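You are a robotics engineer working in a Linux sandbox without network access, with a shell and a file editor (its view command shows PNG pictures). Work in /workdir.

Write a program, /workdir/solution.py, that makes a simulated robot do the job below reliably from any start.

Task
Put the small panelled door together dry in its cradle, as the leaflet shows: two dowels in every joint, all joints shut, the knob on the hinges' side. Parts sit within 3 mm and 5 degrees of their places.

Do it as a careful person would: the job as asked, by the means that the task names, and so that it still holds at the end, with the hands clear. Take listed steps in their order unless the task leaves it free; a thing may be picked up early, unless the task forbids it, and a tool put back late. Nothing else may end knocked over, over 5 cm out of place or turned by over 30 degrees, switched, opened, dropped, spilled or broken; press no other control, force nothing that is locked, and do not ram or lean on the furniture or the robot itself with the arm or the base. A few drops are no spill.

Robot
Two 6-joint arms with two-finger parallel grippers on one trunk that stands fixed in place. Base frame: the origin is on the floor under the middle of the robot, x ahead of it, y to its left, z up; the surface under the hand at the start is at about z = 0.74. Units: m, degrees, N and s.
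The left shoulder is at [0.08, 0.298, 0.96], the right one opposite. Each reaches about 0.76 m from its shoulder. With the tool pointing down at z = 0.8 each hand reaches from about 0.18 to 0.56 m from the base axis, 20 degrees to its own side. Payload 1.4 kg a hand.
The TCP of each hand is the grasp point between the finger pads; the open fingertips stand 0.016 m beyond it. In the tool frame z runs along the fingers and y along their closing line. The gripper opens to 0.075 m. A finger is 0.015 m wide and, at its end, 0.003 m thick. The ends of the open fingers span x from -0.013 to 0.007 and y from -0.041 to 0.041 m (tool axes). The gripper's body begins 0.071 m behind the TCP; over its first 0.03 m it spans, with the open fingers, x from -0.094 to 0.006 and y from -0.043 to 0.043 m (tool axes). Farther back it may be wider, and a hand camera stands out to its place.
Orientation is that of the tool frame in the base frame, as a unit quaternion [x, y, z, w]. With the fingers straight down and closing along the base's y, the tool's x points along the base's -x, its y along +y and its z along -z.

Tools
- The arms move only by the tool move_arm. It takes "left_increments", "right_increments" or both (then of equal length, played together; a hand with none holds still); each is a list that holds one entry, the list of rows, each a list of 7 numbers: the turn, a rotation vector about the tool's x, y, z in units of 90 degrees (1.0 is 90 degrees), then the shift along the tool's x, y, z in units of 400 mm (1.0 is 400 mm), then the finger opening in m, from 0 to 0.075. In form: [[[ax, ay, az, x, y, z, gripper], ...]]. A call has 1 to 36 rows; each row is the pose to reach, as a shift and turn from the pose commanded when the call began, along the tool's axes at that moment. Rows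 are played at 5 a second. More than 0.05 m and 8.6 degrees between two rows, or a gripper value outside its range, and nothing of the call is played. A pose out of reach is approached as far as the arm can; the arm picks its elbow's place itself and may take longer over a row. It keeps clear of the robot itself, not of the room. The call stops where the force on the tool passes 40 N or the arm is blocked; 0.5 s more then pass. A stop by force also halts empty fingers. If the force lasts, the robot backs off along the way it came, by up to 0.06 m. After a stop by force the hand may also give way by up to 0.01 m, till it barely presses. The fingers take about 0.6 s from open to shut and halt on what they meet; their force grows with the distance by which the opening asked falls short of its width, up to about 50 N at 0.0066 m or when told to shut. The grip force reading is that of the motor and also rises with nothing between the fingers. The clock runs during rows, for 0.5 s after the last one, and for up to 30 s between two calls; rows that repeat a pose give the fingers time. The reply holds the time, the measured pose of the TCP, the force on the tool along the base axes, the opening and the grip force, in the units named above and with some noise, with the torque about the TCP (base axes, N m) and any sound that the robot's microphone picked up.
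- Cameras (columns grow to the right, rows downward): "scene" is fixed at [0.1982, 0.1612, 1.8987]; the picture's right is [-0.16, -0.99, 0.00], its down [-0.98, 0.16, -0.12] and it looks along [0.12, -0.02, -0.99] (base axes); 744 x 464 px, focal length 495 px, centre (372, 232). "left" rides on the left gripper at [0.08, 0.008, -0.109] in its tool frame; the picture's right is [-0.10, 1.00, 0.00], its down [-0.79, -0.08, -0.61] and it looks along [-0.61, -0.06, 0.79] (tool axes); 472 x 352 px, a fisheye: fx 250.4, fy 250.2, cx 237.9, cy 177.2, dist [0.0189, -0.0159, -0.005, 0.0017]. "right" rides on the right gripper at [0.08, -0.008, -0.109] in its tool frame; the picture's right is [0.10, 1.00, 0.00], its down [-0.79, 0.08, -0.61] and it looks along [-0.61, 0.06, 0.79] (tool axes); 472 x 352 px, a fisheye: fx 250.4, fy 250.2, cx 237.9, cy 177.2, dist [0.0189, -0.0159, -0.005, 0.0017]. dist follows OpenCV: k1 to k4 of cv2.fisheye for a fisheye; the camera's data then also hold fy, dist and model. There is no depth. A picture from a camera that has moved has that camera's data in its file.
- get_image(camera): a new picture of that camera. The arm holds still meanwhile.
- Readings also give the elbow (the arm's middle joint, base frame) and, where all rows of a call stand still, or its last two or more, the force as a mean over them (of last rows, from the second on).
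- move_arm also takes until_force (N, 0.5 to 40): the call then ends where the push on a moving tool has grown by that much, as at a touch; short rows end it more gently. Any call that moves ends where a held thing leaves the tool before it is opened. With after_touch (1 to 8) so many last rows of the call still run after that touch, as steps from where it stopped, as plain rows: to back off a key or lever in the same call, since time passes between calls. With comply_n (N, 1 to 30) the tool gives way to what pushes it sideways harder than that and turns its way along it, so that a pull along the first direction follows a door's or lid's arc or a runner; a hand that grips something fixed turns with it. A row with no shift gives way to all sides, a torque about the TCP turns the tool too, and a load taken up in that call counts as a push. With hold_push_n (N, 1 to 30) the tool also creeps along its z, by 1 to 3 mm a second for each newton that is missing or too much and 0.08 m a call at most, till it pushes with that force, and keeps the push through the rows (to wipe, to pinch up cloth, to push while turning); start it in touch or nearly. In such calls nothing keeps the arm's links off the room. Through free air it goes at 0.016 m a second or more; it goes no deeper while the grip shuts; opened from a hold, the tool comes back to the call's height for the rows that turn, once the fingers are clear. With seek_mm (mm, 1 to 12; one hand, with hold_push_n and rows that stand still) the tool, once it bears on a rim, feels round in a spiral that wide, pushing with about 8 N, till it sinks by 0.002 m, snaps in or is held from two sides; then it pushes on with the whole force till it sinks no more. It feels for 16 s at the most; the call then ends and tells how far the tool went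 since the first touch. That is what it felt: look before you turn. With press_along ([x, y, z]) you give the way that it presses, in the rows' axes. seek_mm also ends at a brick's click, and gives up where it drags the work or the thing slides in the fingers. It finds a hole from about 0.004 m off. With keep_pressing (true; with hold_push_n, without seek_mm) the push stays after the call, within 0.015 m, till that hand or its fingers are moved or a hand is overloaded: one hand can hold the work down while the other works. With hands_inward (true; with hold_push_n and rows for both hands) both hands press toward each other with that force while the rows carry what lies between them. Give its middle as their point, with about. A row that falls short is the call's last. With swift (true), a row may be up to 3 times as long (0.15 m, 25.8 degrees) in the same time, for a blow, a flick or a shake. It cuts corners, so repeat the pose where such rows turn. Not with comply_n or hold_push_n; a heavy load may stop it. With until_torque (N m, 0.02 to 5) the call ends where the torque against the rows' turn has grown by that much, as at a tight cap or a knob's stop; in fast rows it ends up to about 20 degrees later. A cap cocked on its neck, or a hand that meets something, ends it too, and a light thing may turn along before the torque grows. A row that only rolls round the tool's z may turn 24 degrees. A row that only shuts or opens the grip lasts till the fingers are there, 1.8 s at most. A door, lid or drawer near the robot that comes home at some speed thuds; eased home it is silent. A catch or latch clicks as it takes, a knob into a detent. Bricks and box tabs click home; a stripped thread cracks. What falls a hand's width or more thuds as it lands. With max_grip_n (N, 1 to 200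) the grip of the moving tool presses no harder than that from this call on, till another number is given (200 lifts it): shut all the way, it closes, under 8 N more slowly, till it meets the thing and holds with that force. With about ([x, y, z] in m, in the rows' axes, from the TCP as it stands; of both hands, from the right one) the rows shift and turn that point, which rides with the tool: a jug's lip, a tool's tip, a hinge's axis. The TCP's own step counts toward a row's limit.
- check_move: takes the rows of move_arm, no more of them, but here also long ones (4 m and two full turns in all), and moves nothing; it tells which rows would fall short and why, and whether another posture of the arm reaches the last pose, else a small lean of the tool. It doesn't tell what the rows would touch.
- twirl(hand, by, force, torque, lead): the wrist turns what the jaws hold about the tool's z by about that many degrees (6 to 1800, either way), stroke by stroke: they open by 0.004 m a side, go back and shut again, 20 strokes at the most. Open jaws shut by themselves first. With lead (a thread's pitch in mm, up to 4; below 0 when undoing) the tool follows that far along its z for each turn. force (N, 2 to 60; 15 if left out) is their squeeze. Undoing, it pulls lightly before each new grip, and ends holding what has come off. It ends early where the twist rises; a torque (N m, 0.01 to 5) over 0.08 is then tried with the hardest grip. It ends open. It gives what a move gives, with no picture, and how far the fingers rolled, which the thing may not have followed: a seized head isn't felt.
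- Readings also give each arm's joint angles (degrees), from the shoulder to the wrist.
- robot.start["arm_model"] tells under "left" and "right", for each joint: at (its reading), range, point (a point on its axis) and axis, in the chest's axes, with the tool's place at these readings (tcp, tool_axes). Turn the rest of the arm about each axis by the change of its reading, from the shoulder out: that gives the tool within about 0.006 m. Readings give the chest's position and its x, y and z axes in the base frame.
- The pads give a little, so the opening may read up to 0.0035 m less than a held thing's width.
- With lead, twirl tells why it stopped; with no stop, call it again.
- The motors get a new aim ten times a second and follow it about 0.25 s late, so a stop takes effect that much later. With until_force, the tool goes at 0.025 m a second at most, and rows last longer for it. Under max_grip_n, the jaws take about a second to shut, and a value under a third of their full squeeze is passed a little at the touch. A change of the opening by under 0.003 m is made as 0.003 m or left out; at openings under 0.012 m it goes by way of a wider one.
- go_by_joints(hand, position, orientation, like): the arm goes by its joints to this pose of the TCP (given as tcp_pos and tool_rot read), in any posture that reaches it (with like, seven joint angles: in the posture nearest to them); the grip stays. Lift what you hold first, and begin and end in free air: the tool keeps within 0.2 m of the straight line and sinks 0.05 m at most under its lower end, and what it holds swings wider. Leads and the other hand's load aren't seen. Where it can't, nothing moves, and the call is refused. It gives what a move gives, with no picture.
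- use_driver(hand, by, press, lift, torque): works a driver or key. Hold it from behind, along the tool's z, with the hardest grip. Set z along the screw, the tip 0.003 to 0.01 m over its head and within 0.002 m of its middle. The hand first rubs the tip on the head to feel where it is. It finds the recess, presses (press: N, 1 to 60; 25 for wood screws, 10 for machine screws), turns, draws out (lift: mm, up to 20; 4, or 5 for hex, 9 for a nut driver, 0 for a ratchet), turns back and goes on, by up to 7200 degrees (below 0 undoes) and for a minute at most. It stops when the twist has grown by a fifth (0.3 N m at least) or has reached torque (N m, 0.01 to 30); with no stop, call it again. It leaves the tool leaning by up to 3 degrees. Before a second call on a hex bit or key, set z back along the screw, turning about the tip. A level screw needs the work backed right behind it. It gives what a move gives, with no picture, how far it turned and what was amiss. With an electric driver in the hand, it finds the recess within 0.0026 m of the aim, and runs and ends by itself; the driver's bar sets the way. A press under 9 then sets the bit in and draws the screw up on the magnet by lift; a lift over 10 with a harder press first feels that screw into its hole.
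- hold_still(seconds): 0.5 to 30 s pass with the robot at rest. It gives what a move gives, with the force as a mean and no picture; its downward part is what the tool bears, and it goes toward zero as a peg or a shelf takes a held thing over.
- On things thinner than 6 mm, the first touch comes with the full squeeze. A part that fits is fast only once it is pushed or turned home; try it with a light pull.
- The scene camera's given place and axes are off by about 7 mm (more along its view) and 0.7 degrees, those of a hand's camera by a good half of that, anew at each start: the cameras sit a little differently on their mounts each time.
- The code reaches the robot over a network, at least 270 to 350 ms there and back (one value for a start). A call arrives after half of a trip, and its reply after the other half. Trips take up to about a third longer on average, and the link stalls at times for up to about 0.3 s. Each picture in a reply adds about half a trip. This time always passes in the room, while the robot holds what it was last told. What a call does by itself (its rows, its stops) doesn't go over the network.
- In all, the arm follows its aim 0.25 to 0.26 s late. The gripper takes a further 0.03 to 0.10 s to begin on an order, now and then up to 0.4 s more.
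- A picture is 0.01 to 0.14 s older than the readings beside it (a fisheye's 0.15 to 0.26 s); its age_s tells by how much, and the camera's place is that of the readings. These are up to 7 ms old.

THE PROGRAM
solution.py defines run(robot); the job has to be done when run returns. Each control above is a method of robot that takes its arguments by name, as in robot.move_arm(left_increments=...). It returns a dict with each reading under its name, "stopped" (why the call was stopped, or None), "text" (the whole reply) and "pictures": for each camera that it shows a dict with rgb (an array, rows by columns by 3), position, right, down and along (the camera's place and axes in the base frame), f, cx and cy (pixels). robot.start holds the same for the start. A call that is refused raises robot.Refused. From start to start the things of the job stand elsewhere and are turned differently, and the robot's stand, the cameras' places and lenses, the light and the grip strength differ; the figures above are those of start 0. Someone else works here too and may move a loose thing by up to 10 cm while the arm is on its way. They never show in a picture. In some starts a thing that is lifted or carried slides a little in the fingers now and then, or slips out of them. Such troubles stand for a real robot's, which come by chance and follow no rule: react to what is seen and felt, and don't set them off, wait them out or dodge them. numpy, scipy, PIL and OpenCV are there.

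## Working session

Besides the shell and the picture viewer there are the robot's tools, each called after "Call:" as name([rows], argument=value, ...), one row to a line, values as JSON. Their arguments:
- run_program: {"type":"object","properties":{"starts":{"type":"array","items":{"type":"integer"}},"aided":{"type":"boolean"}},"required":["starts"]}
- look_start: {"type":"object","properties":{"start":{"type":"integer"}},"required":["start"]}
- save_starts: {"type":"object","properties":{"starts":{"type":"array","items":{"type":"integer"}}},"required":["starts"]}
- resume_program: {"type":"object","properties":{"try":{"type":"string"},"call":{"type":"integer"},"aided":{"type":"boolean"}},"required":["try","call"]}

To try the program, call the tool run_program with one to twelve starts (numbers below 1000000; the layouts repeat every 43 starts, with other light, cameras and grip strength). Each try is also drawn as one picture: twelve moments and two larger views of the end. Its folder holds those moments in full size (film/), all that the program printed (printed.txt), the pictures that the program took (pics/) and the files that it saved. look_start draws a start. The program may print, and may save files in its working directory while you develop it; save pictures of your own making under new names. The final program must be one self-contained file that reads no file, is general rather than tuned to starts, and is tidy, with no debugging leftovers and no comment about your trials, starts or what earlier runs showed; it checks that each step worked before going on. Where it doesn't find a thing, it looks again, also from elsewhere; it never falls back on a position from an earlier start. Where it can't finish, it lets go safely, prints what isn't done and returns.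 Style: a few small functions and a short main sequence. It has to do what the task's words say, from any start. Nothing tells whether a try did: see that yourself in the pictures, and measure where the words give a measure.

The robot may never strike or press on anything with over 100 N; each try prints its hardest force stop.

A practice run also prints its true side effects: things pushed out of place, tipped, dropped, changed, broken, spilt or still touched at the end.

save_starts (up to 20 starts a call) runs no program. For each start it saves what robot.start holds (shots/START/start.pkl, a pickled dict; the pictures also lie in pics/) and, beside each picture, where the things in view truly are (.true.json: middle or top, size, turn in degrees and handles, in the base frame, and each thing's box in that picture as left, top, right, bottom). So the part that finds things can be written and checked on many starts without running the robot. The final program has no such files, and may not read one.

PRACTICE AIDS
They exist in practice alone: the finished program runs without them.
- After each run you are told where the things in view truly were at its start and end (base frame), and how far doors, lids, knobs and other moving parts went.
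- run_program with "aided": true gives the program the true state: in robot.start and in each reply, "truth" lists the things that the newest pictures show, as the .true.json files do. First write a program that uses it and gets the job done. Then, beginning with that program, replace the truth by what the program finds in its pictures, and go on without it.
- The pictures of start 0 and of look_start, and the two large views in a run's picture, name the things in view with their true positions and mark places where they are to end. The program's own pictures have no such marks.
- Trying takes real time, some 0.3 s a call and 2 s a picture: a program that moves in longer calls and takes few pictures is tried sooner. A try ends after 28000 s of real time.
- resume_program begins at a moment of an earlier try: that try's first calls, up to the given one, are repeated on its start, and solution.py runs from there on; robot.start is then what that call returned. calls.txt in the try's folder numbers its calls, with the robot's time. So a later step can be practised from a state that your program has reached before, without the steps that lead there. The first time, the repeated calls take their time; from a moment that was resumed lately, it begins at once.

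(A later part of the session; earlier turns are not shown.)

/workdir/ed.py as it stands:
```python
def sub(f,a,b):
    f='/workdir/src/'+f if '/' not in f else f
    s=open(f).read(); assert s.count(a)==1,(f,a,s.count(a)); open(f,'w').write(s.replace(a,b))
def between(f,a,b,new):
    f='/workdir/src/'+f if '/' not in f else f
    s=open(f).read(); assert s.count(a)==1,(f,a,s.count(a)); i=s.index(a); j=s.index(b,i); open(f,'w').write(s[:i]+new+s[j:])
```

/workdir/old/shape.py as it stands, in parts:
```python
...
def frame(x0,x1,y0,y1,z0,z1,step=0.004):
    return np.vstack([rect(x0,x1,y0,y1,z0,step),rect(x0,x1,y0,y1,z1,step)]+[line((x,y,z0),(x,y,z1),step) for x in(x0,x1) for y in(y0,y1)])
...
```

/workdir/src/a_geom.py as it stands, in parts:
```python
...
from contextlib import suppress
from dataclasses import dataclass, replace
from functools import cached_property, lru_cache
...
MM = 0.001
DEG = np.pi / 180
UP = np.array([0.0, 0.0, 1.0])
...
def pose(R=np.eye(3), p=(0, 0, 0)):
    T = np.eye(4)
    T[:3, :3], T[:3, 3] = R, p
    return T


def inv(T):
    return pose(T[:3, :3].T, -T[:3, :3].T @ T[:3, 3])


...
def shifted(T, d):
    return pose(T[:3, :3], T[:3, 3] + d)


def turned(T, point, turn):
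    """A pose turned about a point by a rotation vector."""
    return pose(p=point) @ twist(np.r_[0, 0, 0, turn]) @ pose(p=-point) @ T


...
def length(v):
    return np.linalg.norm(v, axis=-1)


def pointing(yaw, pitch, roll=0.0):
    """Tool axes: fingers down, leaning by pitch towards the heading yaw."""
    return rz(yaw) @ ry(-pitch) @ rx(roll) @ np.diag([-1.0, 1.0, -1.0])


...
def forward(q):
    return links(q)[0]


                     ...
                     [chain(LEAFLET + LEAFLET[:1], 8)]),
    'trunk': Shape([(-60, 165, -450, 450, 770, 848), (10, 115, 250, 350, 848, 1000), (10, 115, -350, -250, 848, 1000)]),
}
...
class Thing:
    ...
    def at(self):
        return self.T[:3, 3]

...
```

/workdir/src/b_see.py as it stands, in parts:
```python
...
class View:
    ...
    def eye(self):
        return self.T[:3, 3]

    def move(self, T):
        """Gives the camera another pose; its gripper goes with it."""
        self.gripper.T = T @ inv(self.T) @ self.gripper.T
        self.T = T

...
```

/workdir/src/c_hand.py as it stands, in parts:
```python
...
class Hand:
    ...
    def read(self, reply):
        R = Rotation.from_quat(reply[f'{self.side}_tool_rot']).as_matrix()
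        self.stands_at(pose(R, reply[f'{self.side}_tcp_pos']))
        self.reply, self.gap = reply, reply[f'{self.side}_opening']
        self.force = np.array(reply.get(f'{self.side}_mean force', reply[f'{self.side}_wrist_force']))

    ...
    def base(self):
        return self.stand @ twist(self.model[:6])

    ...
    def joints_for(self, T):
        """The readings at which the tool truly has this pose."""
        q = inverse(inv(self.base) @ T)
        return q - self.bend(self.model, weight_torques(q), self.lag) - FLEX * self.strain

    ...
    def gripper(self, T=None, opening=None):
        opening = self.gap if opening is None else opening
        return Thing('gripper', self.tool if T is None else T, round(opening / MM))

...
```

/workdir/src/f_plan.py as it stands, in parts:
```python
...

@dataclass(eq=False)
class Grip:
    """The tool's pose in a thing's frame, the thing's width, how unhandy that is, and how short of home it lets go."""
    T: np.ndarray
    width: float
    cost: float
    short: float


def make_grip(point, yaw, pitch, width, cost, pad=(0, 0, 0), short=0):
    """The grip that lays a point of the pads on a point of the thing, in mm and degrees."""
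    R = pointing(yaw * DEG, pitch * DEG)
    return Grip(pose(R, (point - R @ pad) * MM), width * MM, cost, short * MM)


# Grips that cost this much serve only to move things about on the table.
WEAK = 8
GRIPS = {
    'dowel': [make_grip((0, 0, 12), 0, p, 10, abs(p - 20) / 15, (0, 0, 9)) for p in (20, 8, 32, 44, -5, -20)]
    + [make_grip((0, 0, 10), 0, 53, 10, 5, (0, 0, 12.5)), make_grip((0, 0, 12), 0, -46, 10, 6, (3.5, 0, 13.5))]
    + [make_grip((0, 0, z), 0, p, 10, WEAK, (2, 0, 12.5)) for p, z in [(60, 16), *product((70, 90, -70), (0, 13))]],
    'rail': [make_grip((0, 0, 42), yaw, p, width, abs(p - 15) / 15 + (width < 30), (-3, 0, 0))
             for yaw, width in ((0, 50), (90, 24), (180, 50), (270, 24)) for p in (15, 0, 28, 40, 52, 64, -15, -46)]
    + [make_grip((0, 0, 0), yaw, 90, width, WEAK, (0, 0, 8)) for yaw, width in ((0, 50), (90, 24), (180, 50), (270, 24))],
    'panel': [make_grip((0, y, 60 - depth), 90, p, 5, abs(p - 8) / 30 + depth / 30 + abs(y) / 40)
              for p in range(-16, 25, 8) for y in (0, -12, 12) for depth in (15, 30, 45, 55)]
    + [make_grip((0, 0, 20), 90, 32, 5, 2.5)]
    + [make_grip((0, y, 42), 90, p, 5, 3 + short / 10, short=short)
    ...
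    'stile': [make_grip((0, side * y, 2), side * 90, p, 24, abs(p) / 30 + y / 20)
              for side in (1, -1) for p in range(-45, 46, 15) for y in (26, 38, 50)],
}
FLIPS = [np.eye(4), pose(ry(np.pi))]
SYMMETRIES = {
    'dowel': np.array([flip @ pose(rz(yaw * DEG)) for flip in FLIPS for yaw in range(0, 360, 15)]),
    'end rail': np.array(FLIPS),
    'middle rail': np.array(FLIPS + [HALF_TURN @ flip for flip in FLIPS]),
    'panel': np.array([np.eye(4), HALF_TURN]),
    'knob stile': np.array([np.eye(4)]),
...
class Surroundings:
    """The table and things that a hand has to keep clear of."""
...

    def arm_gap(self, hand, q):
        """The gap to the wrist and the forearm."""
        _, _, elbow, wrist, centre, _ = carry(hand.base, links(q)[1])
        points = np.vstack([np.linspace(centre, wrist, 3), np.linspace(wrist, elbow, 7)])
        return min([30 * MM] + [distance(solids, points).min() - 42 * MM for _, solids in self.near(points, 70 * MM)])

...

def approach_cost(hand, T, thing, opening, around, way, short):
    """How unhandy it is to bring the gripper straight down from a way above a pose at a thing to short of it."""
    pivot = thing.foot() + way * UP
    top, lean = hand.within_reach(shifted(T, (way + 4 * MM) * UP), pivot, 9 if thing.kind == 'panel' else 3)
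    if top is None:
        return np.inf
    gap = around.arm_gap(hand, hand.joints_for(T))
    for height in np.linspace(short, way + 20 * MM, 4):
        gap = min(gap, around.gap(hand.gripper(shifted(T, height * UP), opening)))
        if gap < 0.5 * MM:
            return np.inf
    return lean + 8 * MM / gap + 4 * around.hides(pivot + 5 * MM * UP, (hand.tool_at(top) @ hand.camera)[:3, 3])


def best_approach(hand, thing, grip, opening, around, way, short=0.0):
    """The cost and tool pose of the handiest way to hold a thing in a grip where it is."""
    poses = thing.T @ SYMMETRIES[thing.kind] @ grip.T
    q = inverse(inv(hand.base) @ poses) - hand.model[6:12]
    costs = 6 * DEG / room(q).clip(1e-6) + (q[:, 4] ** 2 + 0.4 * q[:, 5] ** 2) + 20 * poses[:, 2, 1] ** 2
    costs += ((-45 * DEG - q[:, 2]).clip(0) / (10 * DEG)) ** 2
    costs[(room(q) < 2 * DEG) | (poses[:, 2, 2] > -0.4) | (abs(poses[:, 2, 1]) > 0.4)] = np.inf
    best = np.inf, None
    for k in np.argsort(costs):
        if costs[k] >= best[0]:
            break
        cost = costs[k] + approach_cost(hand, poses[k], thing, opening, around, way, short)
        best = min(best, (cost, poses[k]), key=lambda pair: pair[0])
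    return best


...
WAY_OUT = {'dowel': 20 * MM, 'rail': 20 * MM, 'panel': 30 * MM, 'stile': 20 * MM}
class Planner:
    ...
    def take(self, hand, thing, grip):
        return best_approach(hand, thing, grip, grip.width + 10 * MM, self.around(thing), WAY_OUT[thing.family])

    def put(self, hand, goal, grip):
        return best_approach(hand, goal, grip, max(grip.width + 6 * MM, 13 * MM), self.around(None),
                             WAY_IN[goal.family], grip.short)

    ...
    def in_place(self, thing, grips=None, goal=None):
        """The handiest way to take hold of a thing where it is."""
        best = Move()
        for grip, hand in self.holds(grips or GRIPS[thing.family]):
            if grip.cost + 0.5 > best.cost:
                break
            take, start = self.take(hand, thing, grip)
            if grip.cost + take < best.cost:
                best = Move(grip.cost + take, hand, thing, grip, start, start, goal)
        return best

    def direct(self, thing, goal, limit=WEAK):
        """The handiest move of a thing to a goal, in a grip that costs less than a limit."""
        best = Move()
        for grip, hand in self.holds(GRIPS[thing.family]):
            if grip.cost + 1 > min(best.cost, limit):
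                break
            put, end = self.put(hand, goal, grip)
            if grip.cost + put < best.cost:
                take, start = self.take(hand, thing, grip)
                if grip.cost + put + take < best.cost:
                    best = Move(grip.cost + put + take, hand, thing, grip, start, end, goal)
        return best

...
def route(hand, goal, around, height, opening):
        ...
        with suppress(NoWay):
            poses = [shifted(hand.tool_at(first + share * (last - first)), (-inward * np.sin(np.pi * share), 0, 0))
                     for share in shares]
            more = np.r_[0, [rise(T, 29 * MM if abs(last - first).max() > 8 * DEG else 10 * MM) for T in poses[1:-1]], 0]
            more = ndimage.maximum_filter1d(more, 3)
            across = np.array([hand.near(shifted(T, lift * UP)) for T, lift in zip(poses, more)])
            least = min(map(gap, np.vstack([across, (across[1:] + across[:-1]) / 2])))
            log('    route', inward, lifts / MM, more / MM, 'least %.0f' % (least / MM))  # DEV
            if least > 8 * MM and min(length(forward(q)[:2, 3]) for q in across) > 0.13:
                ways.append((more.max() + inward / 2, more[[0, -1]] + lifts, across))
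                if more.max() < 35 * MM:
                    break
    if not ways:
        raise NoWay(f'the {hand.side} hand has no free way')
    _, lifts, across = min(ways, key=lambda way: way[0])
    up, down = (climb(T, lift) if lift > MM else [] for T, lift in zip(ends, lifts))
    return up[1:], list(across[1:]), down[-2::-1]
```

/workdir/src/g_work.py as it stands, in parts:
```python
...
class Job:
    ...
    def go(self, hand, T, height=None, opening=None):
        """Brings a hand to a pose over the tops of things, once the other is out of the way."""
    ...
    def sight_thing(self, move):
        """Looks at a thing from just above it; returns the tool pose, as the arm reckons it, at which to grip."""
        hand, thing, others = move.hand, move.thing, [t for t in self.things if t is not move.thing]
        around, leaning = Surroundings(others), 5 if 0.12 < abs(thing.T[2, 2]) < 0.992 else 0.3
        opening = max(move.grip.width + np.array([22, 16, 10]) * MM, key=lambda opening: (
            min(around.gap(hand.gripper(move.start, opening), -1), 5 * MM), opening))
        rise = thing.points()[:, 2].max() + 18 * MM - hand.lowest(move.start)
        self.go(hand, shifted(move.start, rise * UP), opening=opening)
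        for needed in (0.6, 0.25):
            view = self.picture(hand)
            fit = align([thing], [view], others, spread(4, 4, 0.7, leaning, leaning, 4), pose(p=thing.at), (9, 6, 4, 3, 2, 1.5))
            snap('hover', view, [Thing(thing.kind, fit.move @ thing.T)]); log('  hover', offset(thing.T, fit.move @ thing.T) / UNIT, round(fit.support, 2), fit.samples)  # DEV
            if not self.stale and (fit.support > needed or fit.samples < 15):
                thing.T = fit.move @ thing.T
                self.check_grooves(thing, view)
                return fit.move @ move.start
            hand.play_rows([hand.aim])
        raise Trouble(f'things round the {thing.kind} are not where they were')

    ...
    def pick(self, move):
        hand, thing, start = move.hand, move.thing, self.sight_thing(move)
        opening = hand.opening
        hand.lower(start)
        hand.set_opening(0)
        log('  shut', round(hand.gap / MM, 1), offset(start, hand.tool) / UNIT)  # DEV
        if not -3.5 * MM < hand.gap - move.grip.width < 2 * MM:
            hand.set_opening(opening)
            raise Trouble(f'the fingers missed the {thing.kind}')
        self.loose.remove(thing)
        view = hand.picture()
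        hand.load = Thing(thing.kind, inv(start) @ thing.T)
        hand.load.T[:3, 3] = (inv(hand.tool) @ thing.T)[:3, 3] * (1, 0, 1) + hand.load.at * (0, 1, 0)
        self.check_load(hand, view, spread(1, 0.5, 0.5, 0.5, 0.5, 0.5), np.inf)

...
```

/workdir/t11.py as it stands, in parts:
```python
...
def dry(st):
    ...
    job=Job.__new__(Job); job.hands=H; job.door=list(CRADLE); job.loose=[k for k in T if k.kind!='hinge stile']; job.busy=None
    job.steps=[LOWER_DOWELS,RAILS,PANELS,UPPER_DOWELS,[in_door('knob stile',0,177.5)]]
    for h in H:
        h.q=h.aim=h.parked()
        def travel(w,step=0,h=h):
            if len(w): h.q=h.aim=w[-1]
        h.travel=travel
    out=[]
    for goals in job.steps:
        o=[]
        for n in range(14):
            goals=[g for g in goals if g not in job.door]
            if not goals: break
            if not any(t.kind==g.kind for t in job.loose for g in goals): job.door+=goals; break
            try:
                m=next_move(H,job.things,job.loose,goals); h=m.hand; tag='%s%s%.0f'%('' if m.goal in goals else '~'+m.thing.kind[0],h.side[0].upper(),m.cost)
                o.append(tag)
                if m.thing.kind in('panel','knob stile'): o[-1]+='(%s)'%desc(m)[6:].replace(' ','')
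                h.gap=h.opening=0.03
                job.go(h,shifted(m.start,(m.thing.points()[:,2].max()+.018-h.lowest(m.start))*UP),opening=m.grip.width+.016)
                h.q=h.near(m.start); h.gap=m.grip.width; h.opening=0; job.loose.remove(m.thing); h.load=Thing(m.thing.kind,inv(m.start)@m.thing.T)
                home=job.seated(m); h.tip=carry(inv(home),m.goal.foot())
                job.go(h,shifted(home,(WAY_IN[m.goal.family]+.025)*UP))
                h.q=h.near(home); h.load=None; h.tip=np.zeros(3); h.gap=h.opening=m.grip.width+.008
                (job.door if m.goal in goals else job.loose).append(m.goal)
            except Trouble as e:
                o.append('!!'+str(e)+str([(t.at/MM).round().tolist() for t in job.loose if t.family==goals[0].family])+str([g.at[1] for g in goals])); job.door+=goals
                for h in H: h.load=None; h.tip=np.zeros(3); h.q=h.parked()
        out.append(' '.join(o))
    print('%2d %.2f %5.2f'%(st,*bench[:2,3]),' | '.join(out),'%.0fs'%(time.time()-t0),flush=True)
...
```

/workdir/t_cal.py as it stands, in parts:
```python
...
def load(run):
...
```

View /workdir/v/m.png

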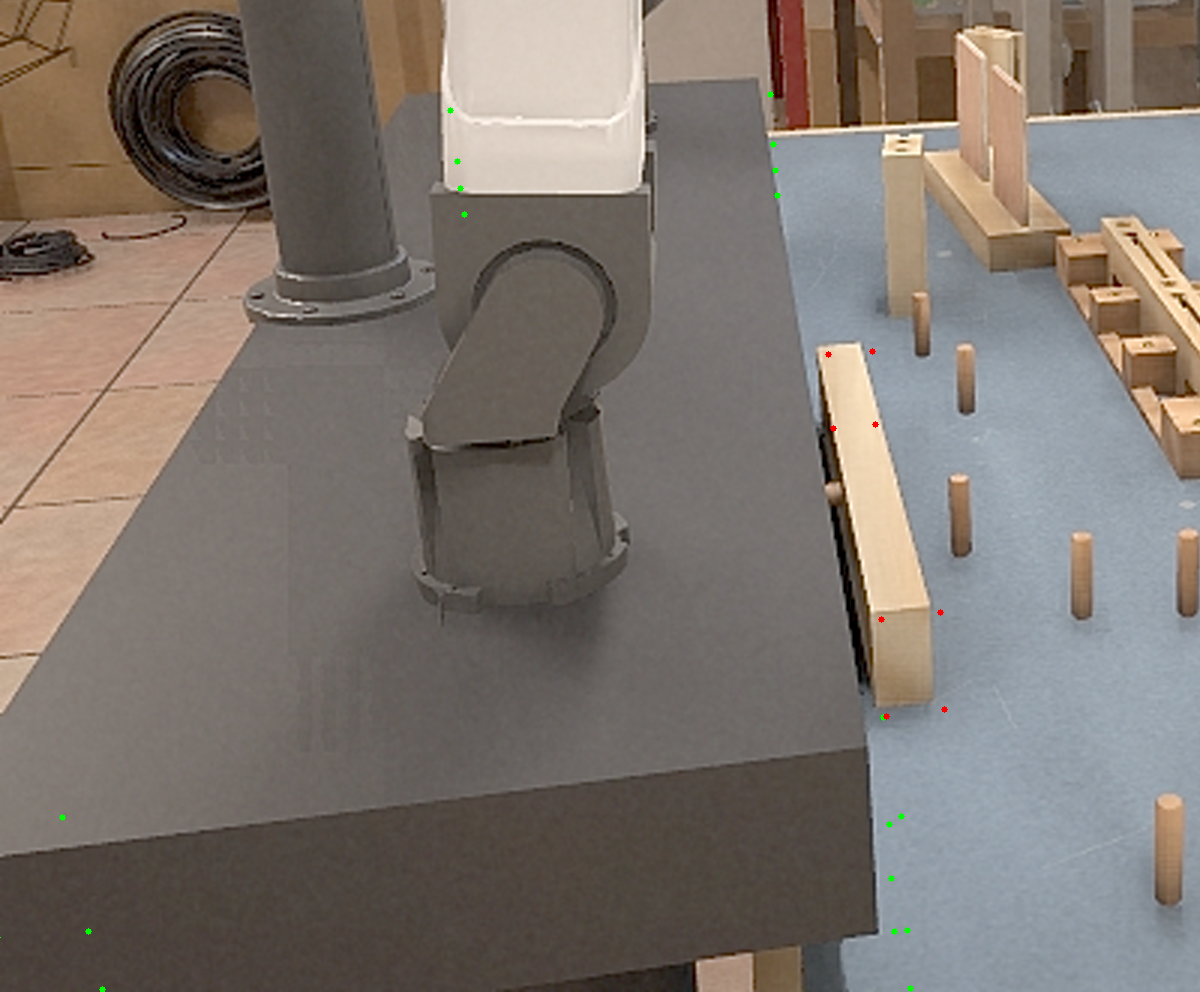

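```bash
cd /workdir
python - <<'E'
from ed import *
sub('a_geom.py',"(-60, 165, -450, 450, 770, 848), (10, 115, 250, 350, 848, 1000), (10, 115, -350, -250, 848, 1000)","(-60, 161, -422, 422, 783, 850), (10, 115, 250, 350, 850, 1000), (10, 115, -350, -250, 850, 1000)")
f='f_plan.py'
between(f,"@dataclass(eq=False)\nclass Grip:","# Grips that cost",'''@dataclass(eq=False)
class Grip:
    """The tool's pose in a thing's frame, the thing's width, how unhandy that is, and how short of home it lets go.

    A slanting grip needs slack between the open fingers, and gives the thing a tipping as they shut.
    """
    T: np.ndarray
    width: float
    cost: float
    short: float
    slack: float = 0.0
    tipping: np.ndarray = field(default_factory=pose)


def make_grip(point, yaw, pitch, width, cost, pad=(0, 0, 0), short=0):
    """The grip that lays a point of the pads on a point of the thing, in mm and degrees."""
    R = pointing(yaw * DEG, pitch * DEG)
    return Grip(pose(R, (point - R @ pad) * MM), width * MM, cost, short * MM)


def slanting_grip(y, way):
    """A grip for a stile that lies close to something: the fingers tip it away, over its lower edge."""
    tipping = turned(np.eye(4), np.array([way * 12, 0, -22.5]) * MM, (0, way * 22 * DEG, 0))
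    return replace(make_grip((0, y, 16), np.sign(y) * 90, 0, 24, WEAK), slack=23 * MM, tipping=tipping)


''')
sub('a_geom.py',"import dataclass, replace","import dataclass, field, replace")
sub(f,"for p in range(-45, 46, 15) for y in (26, 38, 50)],","for p in range(-45, 46, 15) for y in (26, 38, 50)]\n    + [slanting_grip(y, way) for y in (-26, 26) for way in (1, -1)],")
sub(f,"    def arm_gap(self, hand, q):",'''    def gripper_gap(self, hand, T, opening, table=-1.5 * MM):
        """The gap to the gripper at a pose, also as the robot reads it: it keeps that pose off its own trunk."""
        gap = self.gap(hand.gripper(T, opening), table)
        if (T[:3, 3] - hand.base[:3, 3])[0] < 0.25:
            gap = min(gap, TRUNK.gap(hand.gripper(hand.foot @ forward(hand.joints_for(T)), opening), -1) - 2 * MM)
        return gap

    def arm_gap(self, hand, q):''')
sub(f,"def approach_cost(","TRUNK = Surroundings([Thing('trunk', np.eye(4))])\n\n\ndef approach_cost(")
sub(f,"gap = min(gap, around.gap(hand.gripper(shifted(T, height * UP), opening)))","gap = min(gap, around.gripper_gap(hand, shifted(T, height * UP), opening))")
sub(f,"""def best_approach(hand, thing, grip, opening, around, way, short=0.0):
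    \"\"\"The cost and tool pose of the handiest way to hold a thing in a grip where it is.\"\"\"
    poses = thing.T @ SYMMETRIES[thing.kind] @ grip.T""","""def best_approach(hand, thing, hold, opening, around, way, short=0.0):
    \"\"\"The cost and pose of the handiest way to bring the tool to a pose in a thing's frame.\"\"\"
    poses = thing.T @ SYMMETRIES[thing.kind] @ hold""")
sub(f,"return best_approach(hand, thing, grip, grip.width + 10 * MM, self.around(thing), WAY_OUT[thing.family])","return best_approach(hand, thing, grip.tipping @ grip.T, grip.width + grip.slack + 10 * MM, self.around(thing),\n                             WAY_OUT[thing.family])")
sub(f,"best_approach(hand, goal, grip, max(","best_approach(hand, goal, grip.T, max(")
sub(f,"""            put, end = self.put(hand, goal, grip)
            if grip.cost + put < best.cost:
                take, start = self.take(hand, thing, grip)
""","""            take, start = self.take(hand, thing, grip)
            if grip.cost + take < best.cost:
                put, end = self.put(hand, goal, grip)
""")
sub(f,"            if least > 8 * MM and min(length(forward(q)[:2, 3]) for q in across) > 0.13:","            radii = [length(forward(q)[:2, 3]) for q in across]\n            if least > 8 * MM and min(radii) > min(0.135, radii[0], radii[-1]) - 5 * MM:")
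g='g_work.py'
sub(g,"""        opening = max(move.grip.width + np.array([22, 16, 10]) * MM, key=lambda opening: (
            min(around.gap(hand.gripper(move.start, opening), -1), 5 * MM), opening))""","""        opening = max(move.grip.width + move.grip.slack + np.array([22, 16, 10]) * MM, key=lambda opening: (
            min(around.gripper_gap(hand, move.start, opening, -1), 5 * MM), opening))""")
sub(g,"""        hand.load = Thing(thing.kind, inv(start) @ thing.T)
        hand.load.T[:3, 3] = (inv(hand.tool) @ thing.T)[:3, 3] * (1, 0, 1) + hand.load.at * (0, 1, 0)
""","""        hand.load = Thing(thing.kind, inv(start) @ thing.T @ move.grip.tipping)
        hand.load.T[:3, 3] = (inv(hand.tool) @ start @ hand.load.T)[:3, 3] * (1, 0, 1) + hand.load.at * (0, 1, 0)
""")
s=open('t11.py').read()
s=s.replace("            if not any(t.kind==g.kind for t in job.loose for g in goals): job.door+=goals; break\n","            while goals and sum(t.family==goals[0].family for t in job.loose)<len(goals): job.door.append(goals.pop(len(goals)//2))\n            if not goals: break\n")
s=s.replace("opening=m.grip.width+.016)","opening=m.grip.width+m.grip.slack+.01)").replace("inv(m.start)@m.thing.T)","inv(m.start)@m.thing.T@m.grip.tipping)").replace("str([g.at[1] for g in goals])","str([round(g.at[1]*1000) for g in goals])").replace("for goals in job.steps:","for goals in map(list,job.steps):")
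open('t11.py','w').write(s)
E
(OMP_NUM_THREADS=1 timeout 550 python t11.py 34 20 21 19 2 3 9 > dry1.txt 2>&1 &  OMP_NUM_THREADS=1 timeout 550 python t11.py 41 17 37 30 31 18 26 36 > dry2.txt 2>&1; wait); cat dry1.txt dry2.txt | cut -c1-400
```

```text
34 0.39  0.11 L4 L3 L3 R4 L4 R3 | L2 L1 L4 | L3(p+16d15) L3(p+8d15) | R3 L3 R3 R6 | ~kR13(p-0d6) L4(p-0d20) 45s
20 0.39  0.10 R5 R4 L4 R4 L3 L3 | L2 L1 L2 | L3(p+16d15) L3(p+8d15) | L3 R3 R3 L4 | ~kL13(p-0d6) L4(p-0d20) 48s
21 0.39  0.04 R3 L12 L4 R3 L4 R4 | L2 L1 ~eL1 R1 | L3(p+8d15) L4(p+24d15) | R3 R3 R5 R5 | ~kR12(p-0d6) R5(p+15d20) 40s
19 0.38  0.02 L4 R3 L3 R3 R4 L3 | R3 L2 ~eL1 R1 | L3(p+8d15) L3(p+24d15) | R3 R3 R5 R5 | L7(p+30d20) 23s
 2 0.38  0.08 L4 L5 R4 R4 R3 L4 | L2 R1 L3 | L3(p+16d15) L3(p+8d15) | R3 R3 L5 R6 | L5(p+15d20) 21s
 3 0.55  0.07 R6 L3 R5 L3 R3 L3 | L4 L1 ~eL1 R2 | L14(p-40d18) L11(p+32d40) | L3 R4 L5 !!no dowel is within reach[[137.0, -49.0, 20.0]][-114] | R15(p-30d20) 19s
 9 0.55  0.17 L5 L6 R9 L3 L3 R6 | L8 L8 L5 | L11(p-40d18) L12(p+24d45) | R6 L5 L9 ~dR1 L4 | L8(p-30d20) 22s
41 0.41  0.02 R3 L7 R3 R3 R3 L3 | R6 R1 !!no rail is within reach[[-227.0, 100.0, 55.0]][0] | L4(p+16d15) L4(p+24d15) | R3 L3 R4 R5 | L5(p+30d20) 25s
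17 0.41  0.07 R3 L4 R5 L3 R4 R11 | L1 L3 L2 | L3(p+8d15) L3(p+24d15) | R3 L3 R3 R6 | L5(p+15d20) 28s
37 0.40  0.13 R7 L3 L4 L3 L3 L3 | L1 L2 L2 | L3(p+16d15) L3(p+8d15) | R3 R3 L6 R6 | ~kR4(p-0d20) L4(p-0d20) 59s
30 0.39  0.17 L4 L3 L3 R3 L3 L3 | L2 L1 L1 | L2(p+8d15) L3(p+8d15) | R4 R4 L6 R9 | L5(p-0d20) 24s
31 0.45  0.13 L5 R4 L4 L3 L5 L3 | L4 L1 L1 | L4(p+16d15) L3(p+24d15) | L14 R3 R3 L4 | L5(p-0d20) 27s
18 0.50  0.07 R13 L10 L3 R5 L3 L3 | L2 L2 R4 | L9(p+32d40) L5(p+24d45) | R3 R4 L6 R9 | L6(p+30d20) 20s
26 0.55  0.12 L9 R8 L4 L5 R6 R6 | L2 L3 R3 | L12(p-40d18) L11(p+24d45) | L4 L4 R5 R12 | L8(p+45d20) 18s
36 0.56  0.13 L5 R9 R6 R6 L3 L4 | L3 L3 L9 | L12(p-40d18) L12(p+24d45) | L3 R5 L8 ~dR1 L4 | L16(p+45d20) 21s
```

```bash
cd /workdir && ls && wc -l src/*.py
```

```text
L
__pycache__
an1.py
ba1.py
ba2.py
ba3.py
benches.pkl
build.sh
cr.py
crop.py
dims.py
dry1.txt
dry2.txt
ed.py
exp
findcr.py
kin0.py
kn.py
lib.py
lib0.py
mont.py
old
ortho.py
pics
plot.py
runs
shots
snaps.py
solution.py
src
start0
t1.py
t10.py
t11.py
t12.py
t13.py
t14.py
t15.py
t16.py
t17.py
t17b.py
t18.py
t19.py
t2.py
t20.py
t21.py
t22.py
t23.py
t24.py
t25.py
t3.py
t4.py
t5.py
t6.py
t7.py
t8.py
t9.py
t_cal.py
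t_cov.py
t_cov2.py
t_fit.py
t_look.py
t_ov.py
t_z.py
v
  374 src/a_geom.py
  192 src/b_see.py
  286 src/c_hand.py
   30 src/d_survey.py
  239 src/e_find.py
  303 src/f_plan.py
  409 src/g_work.py
 1833 total
```

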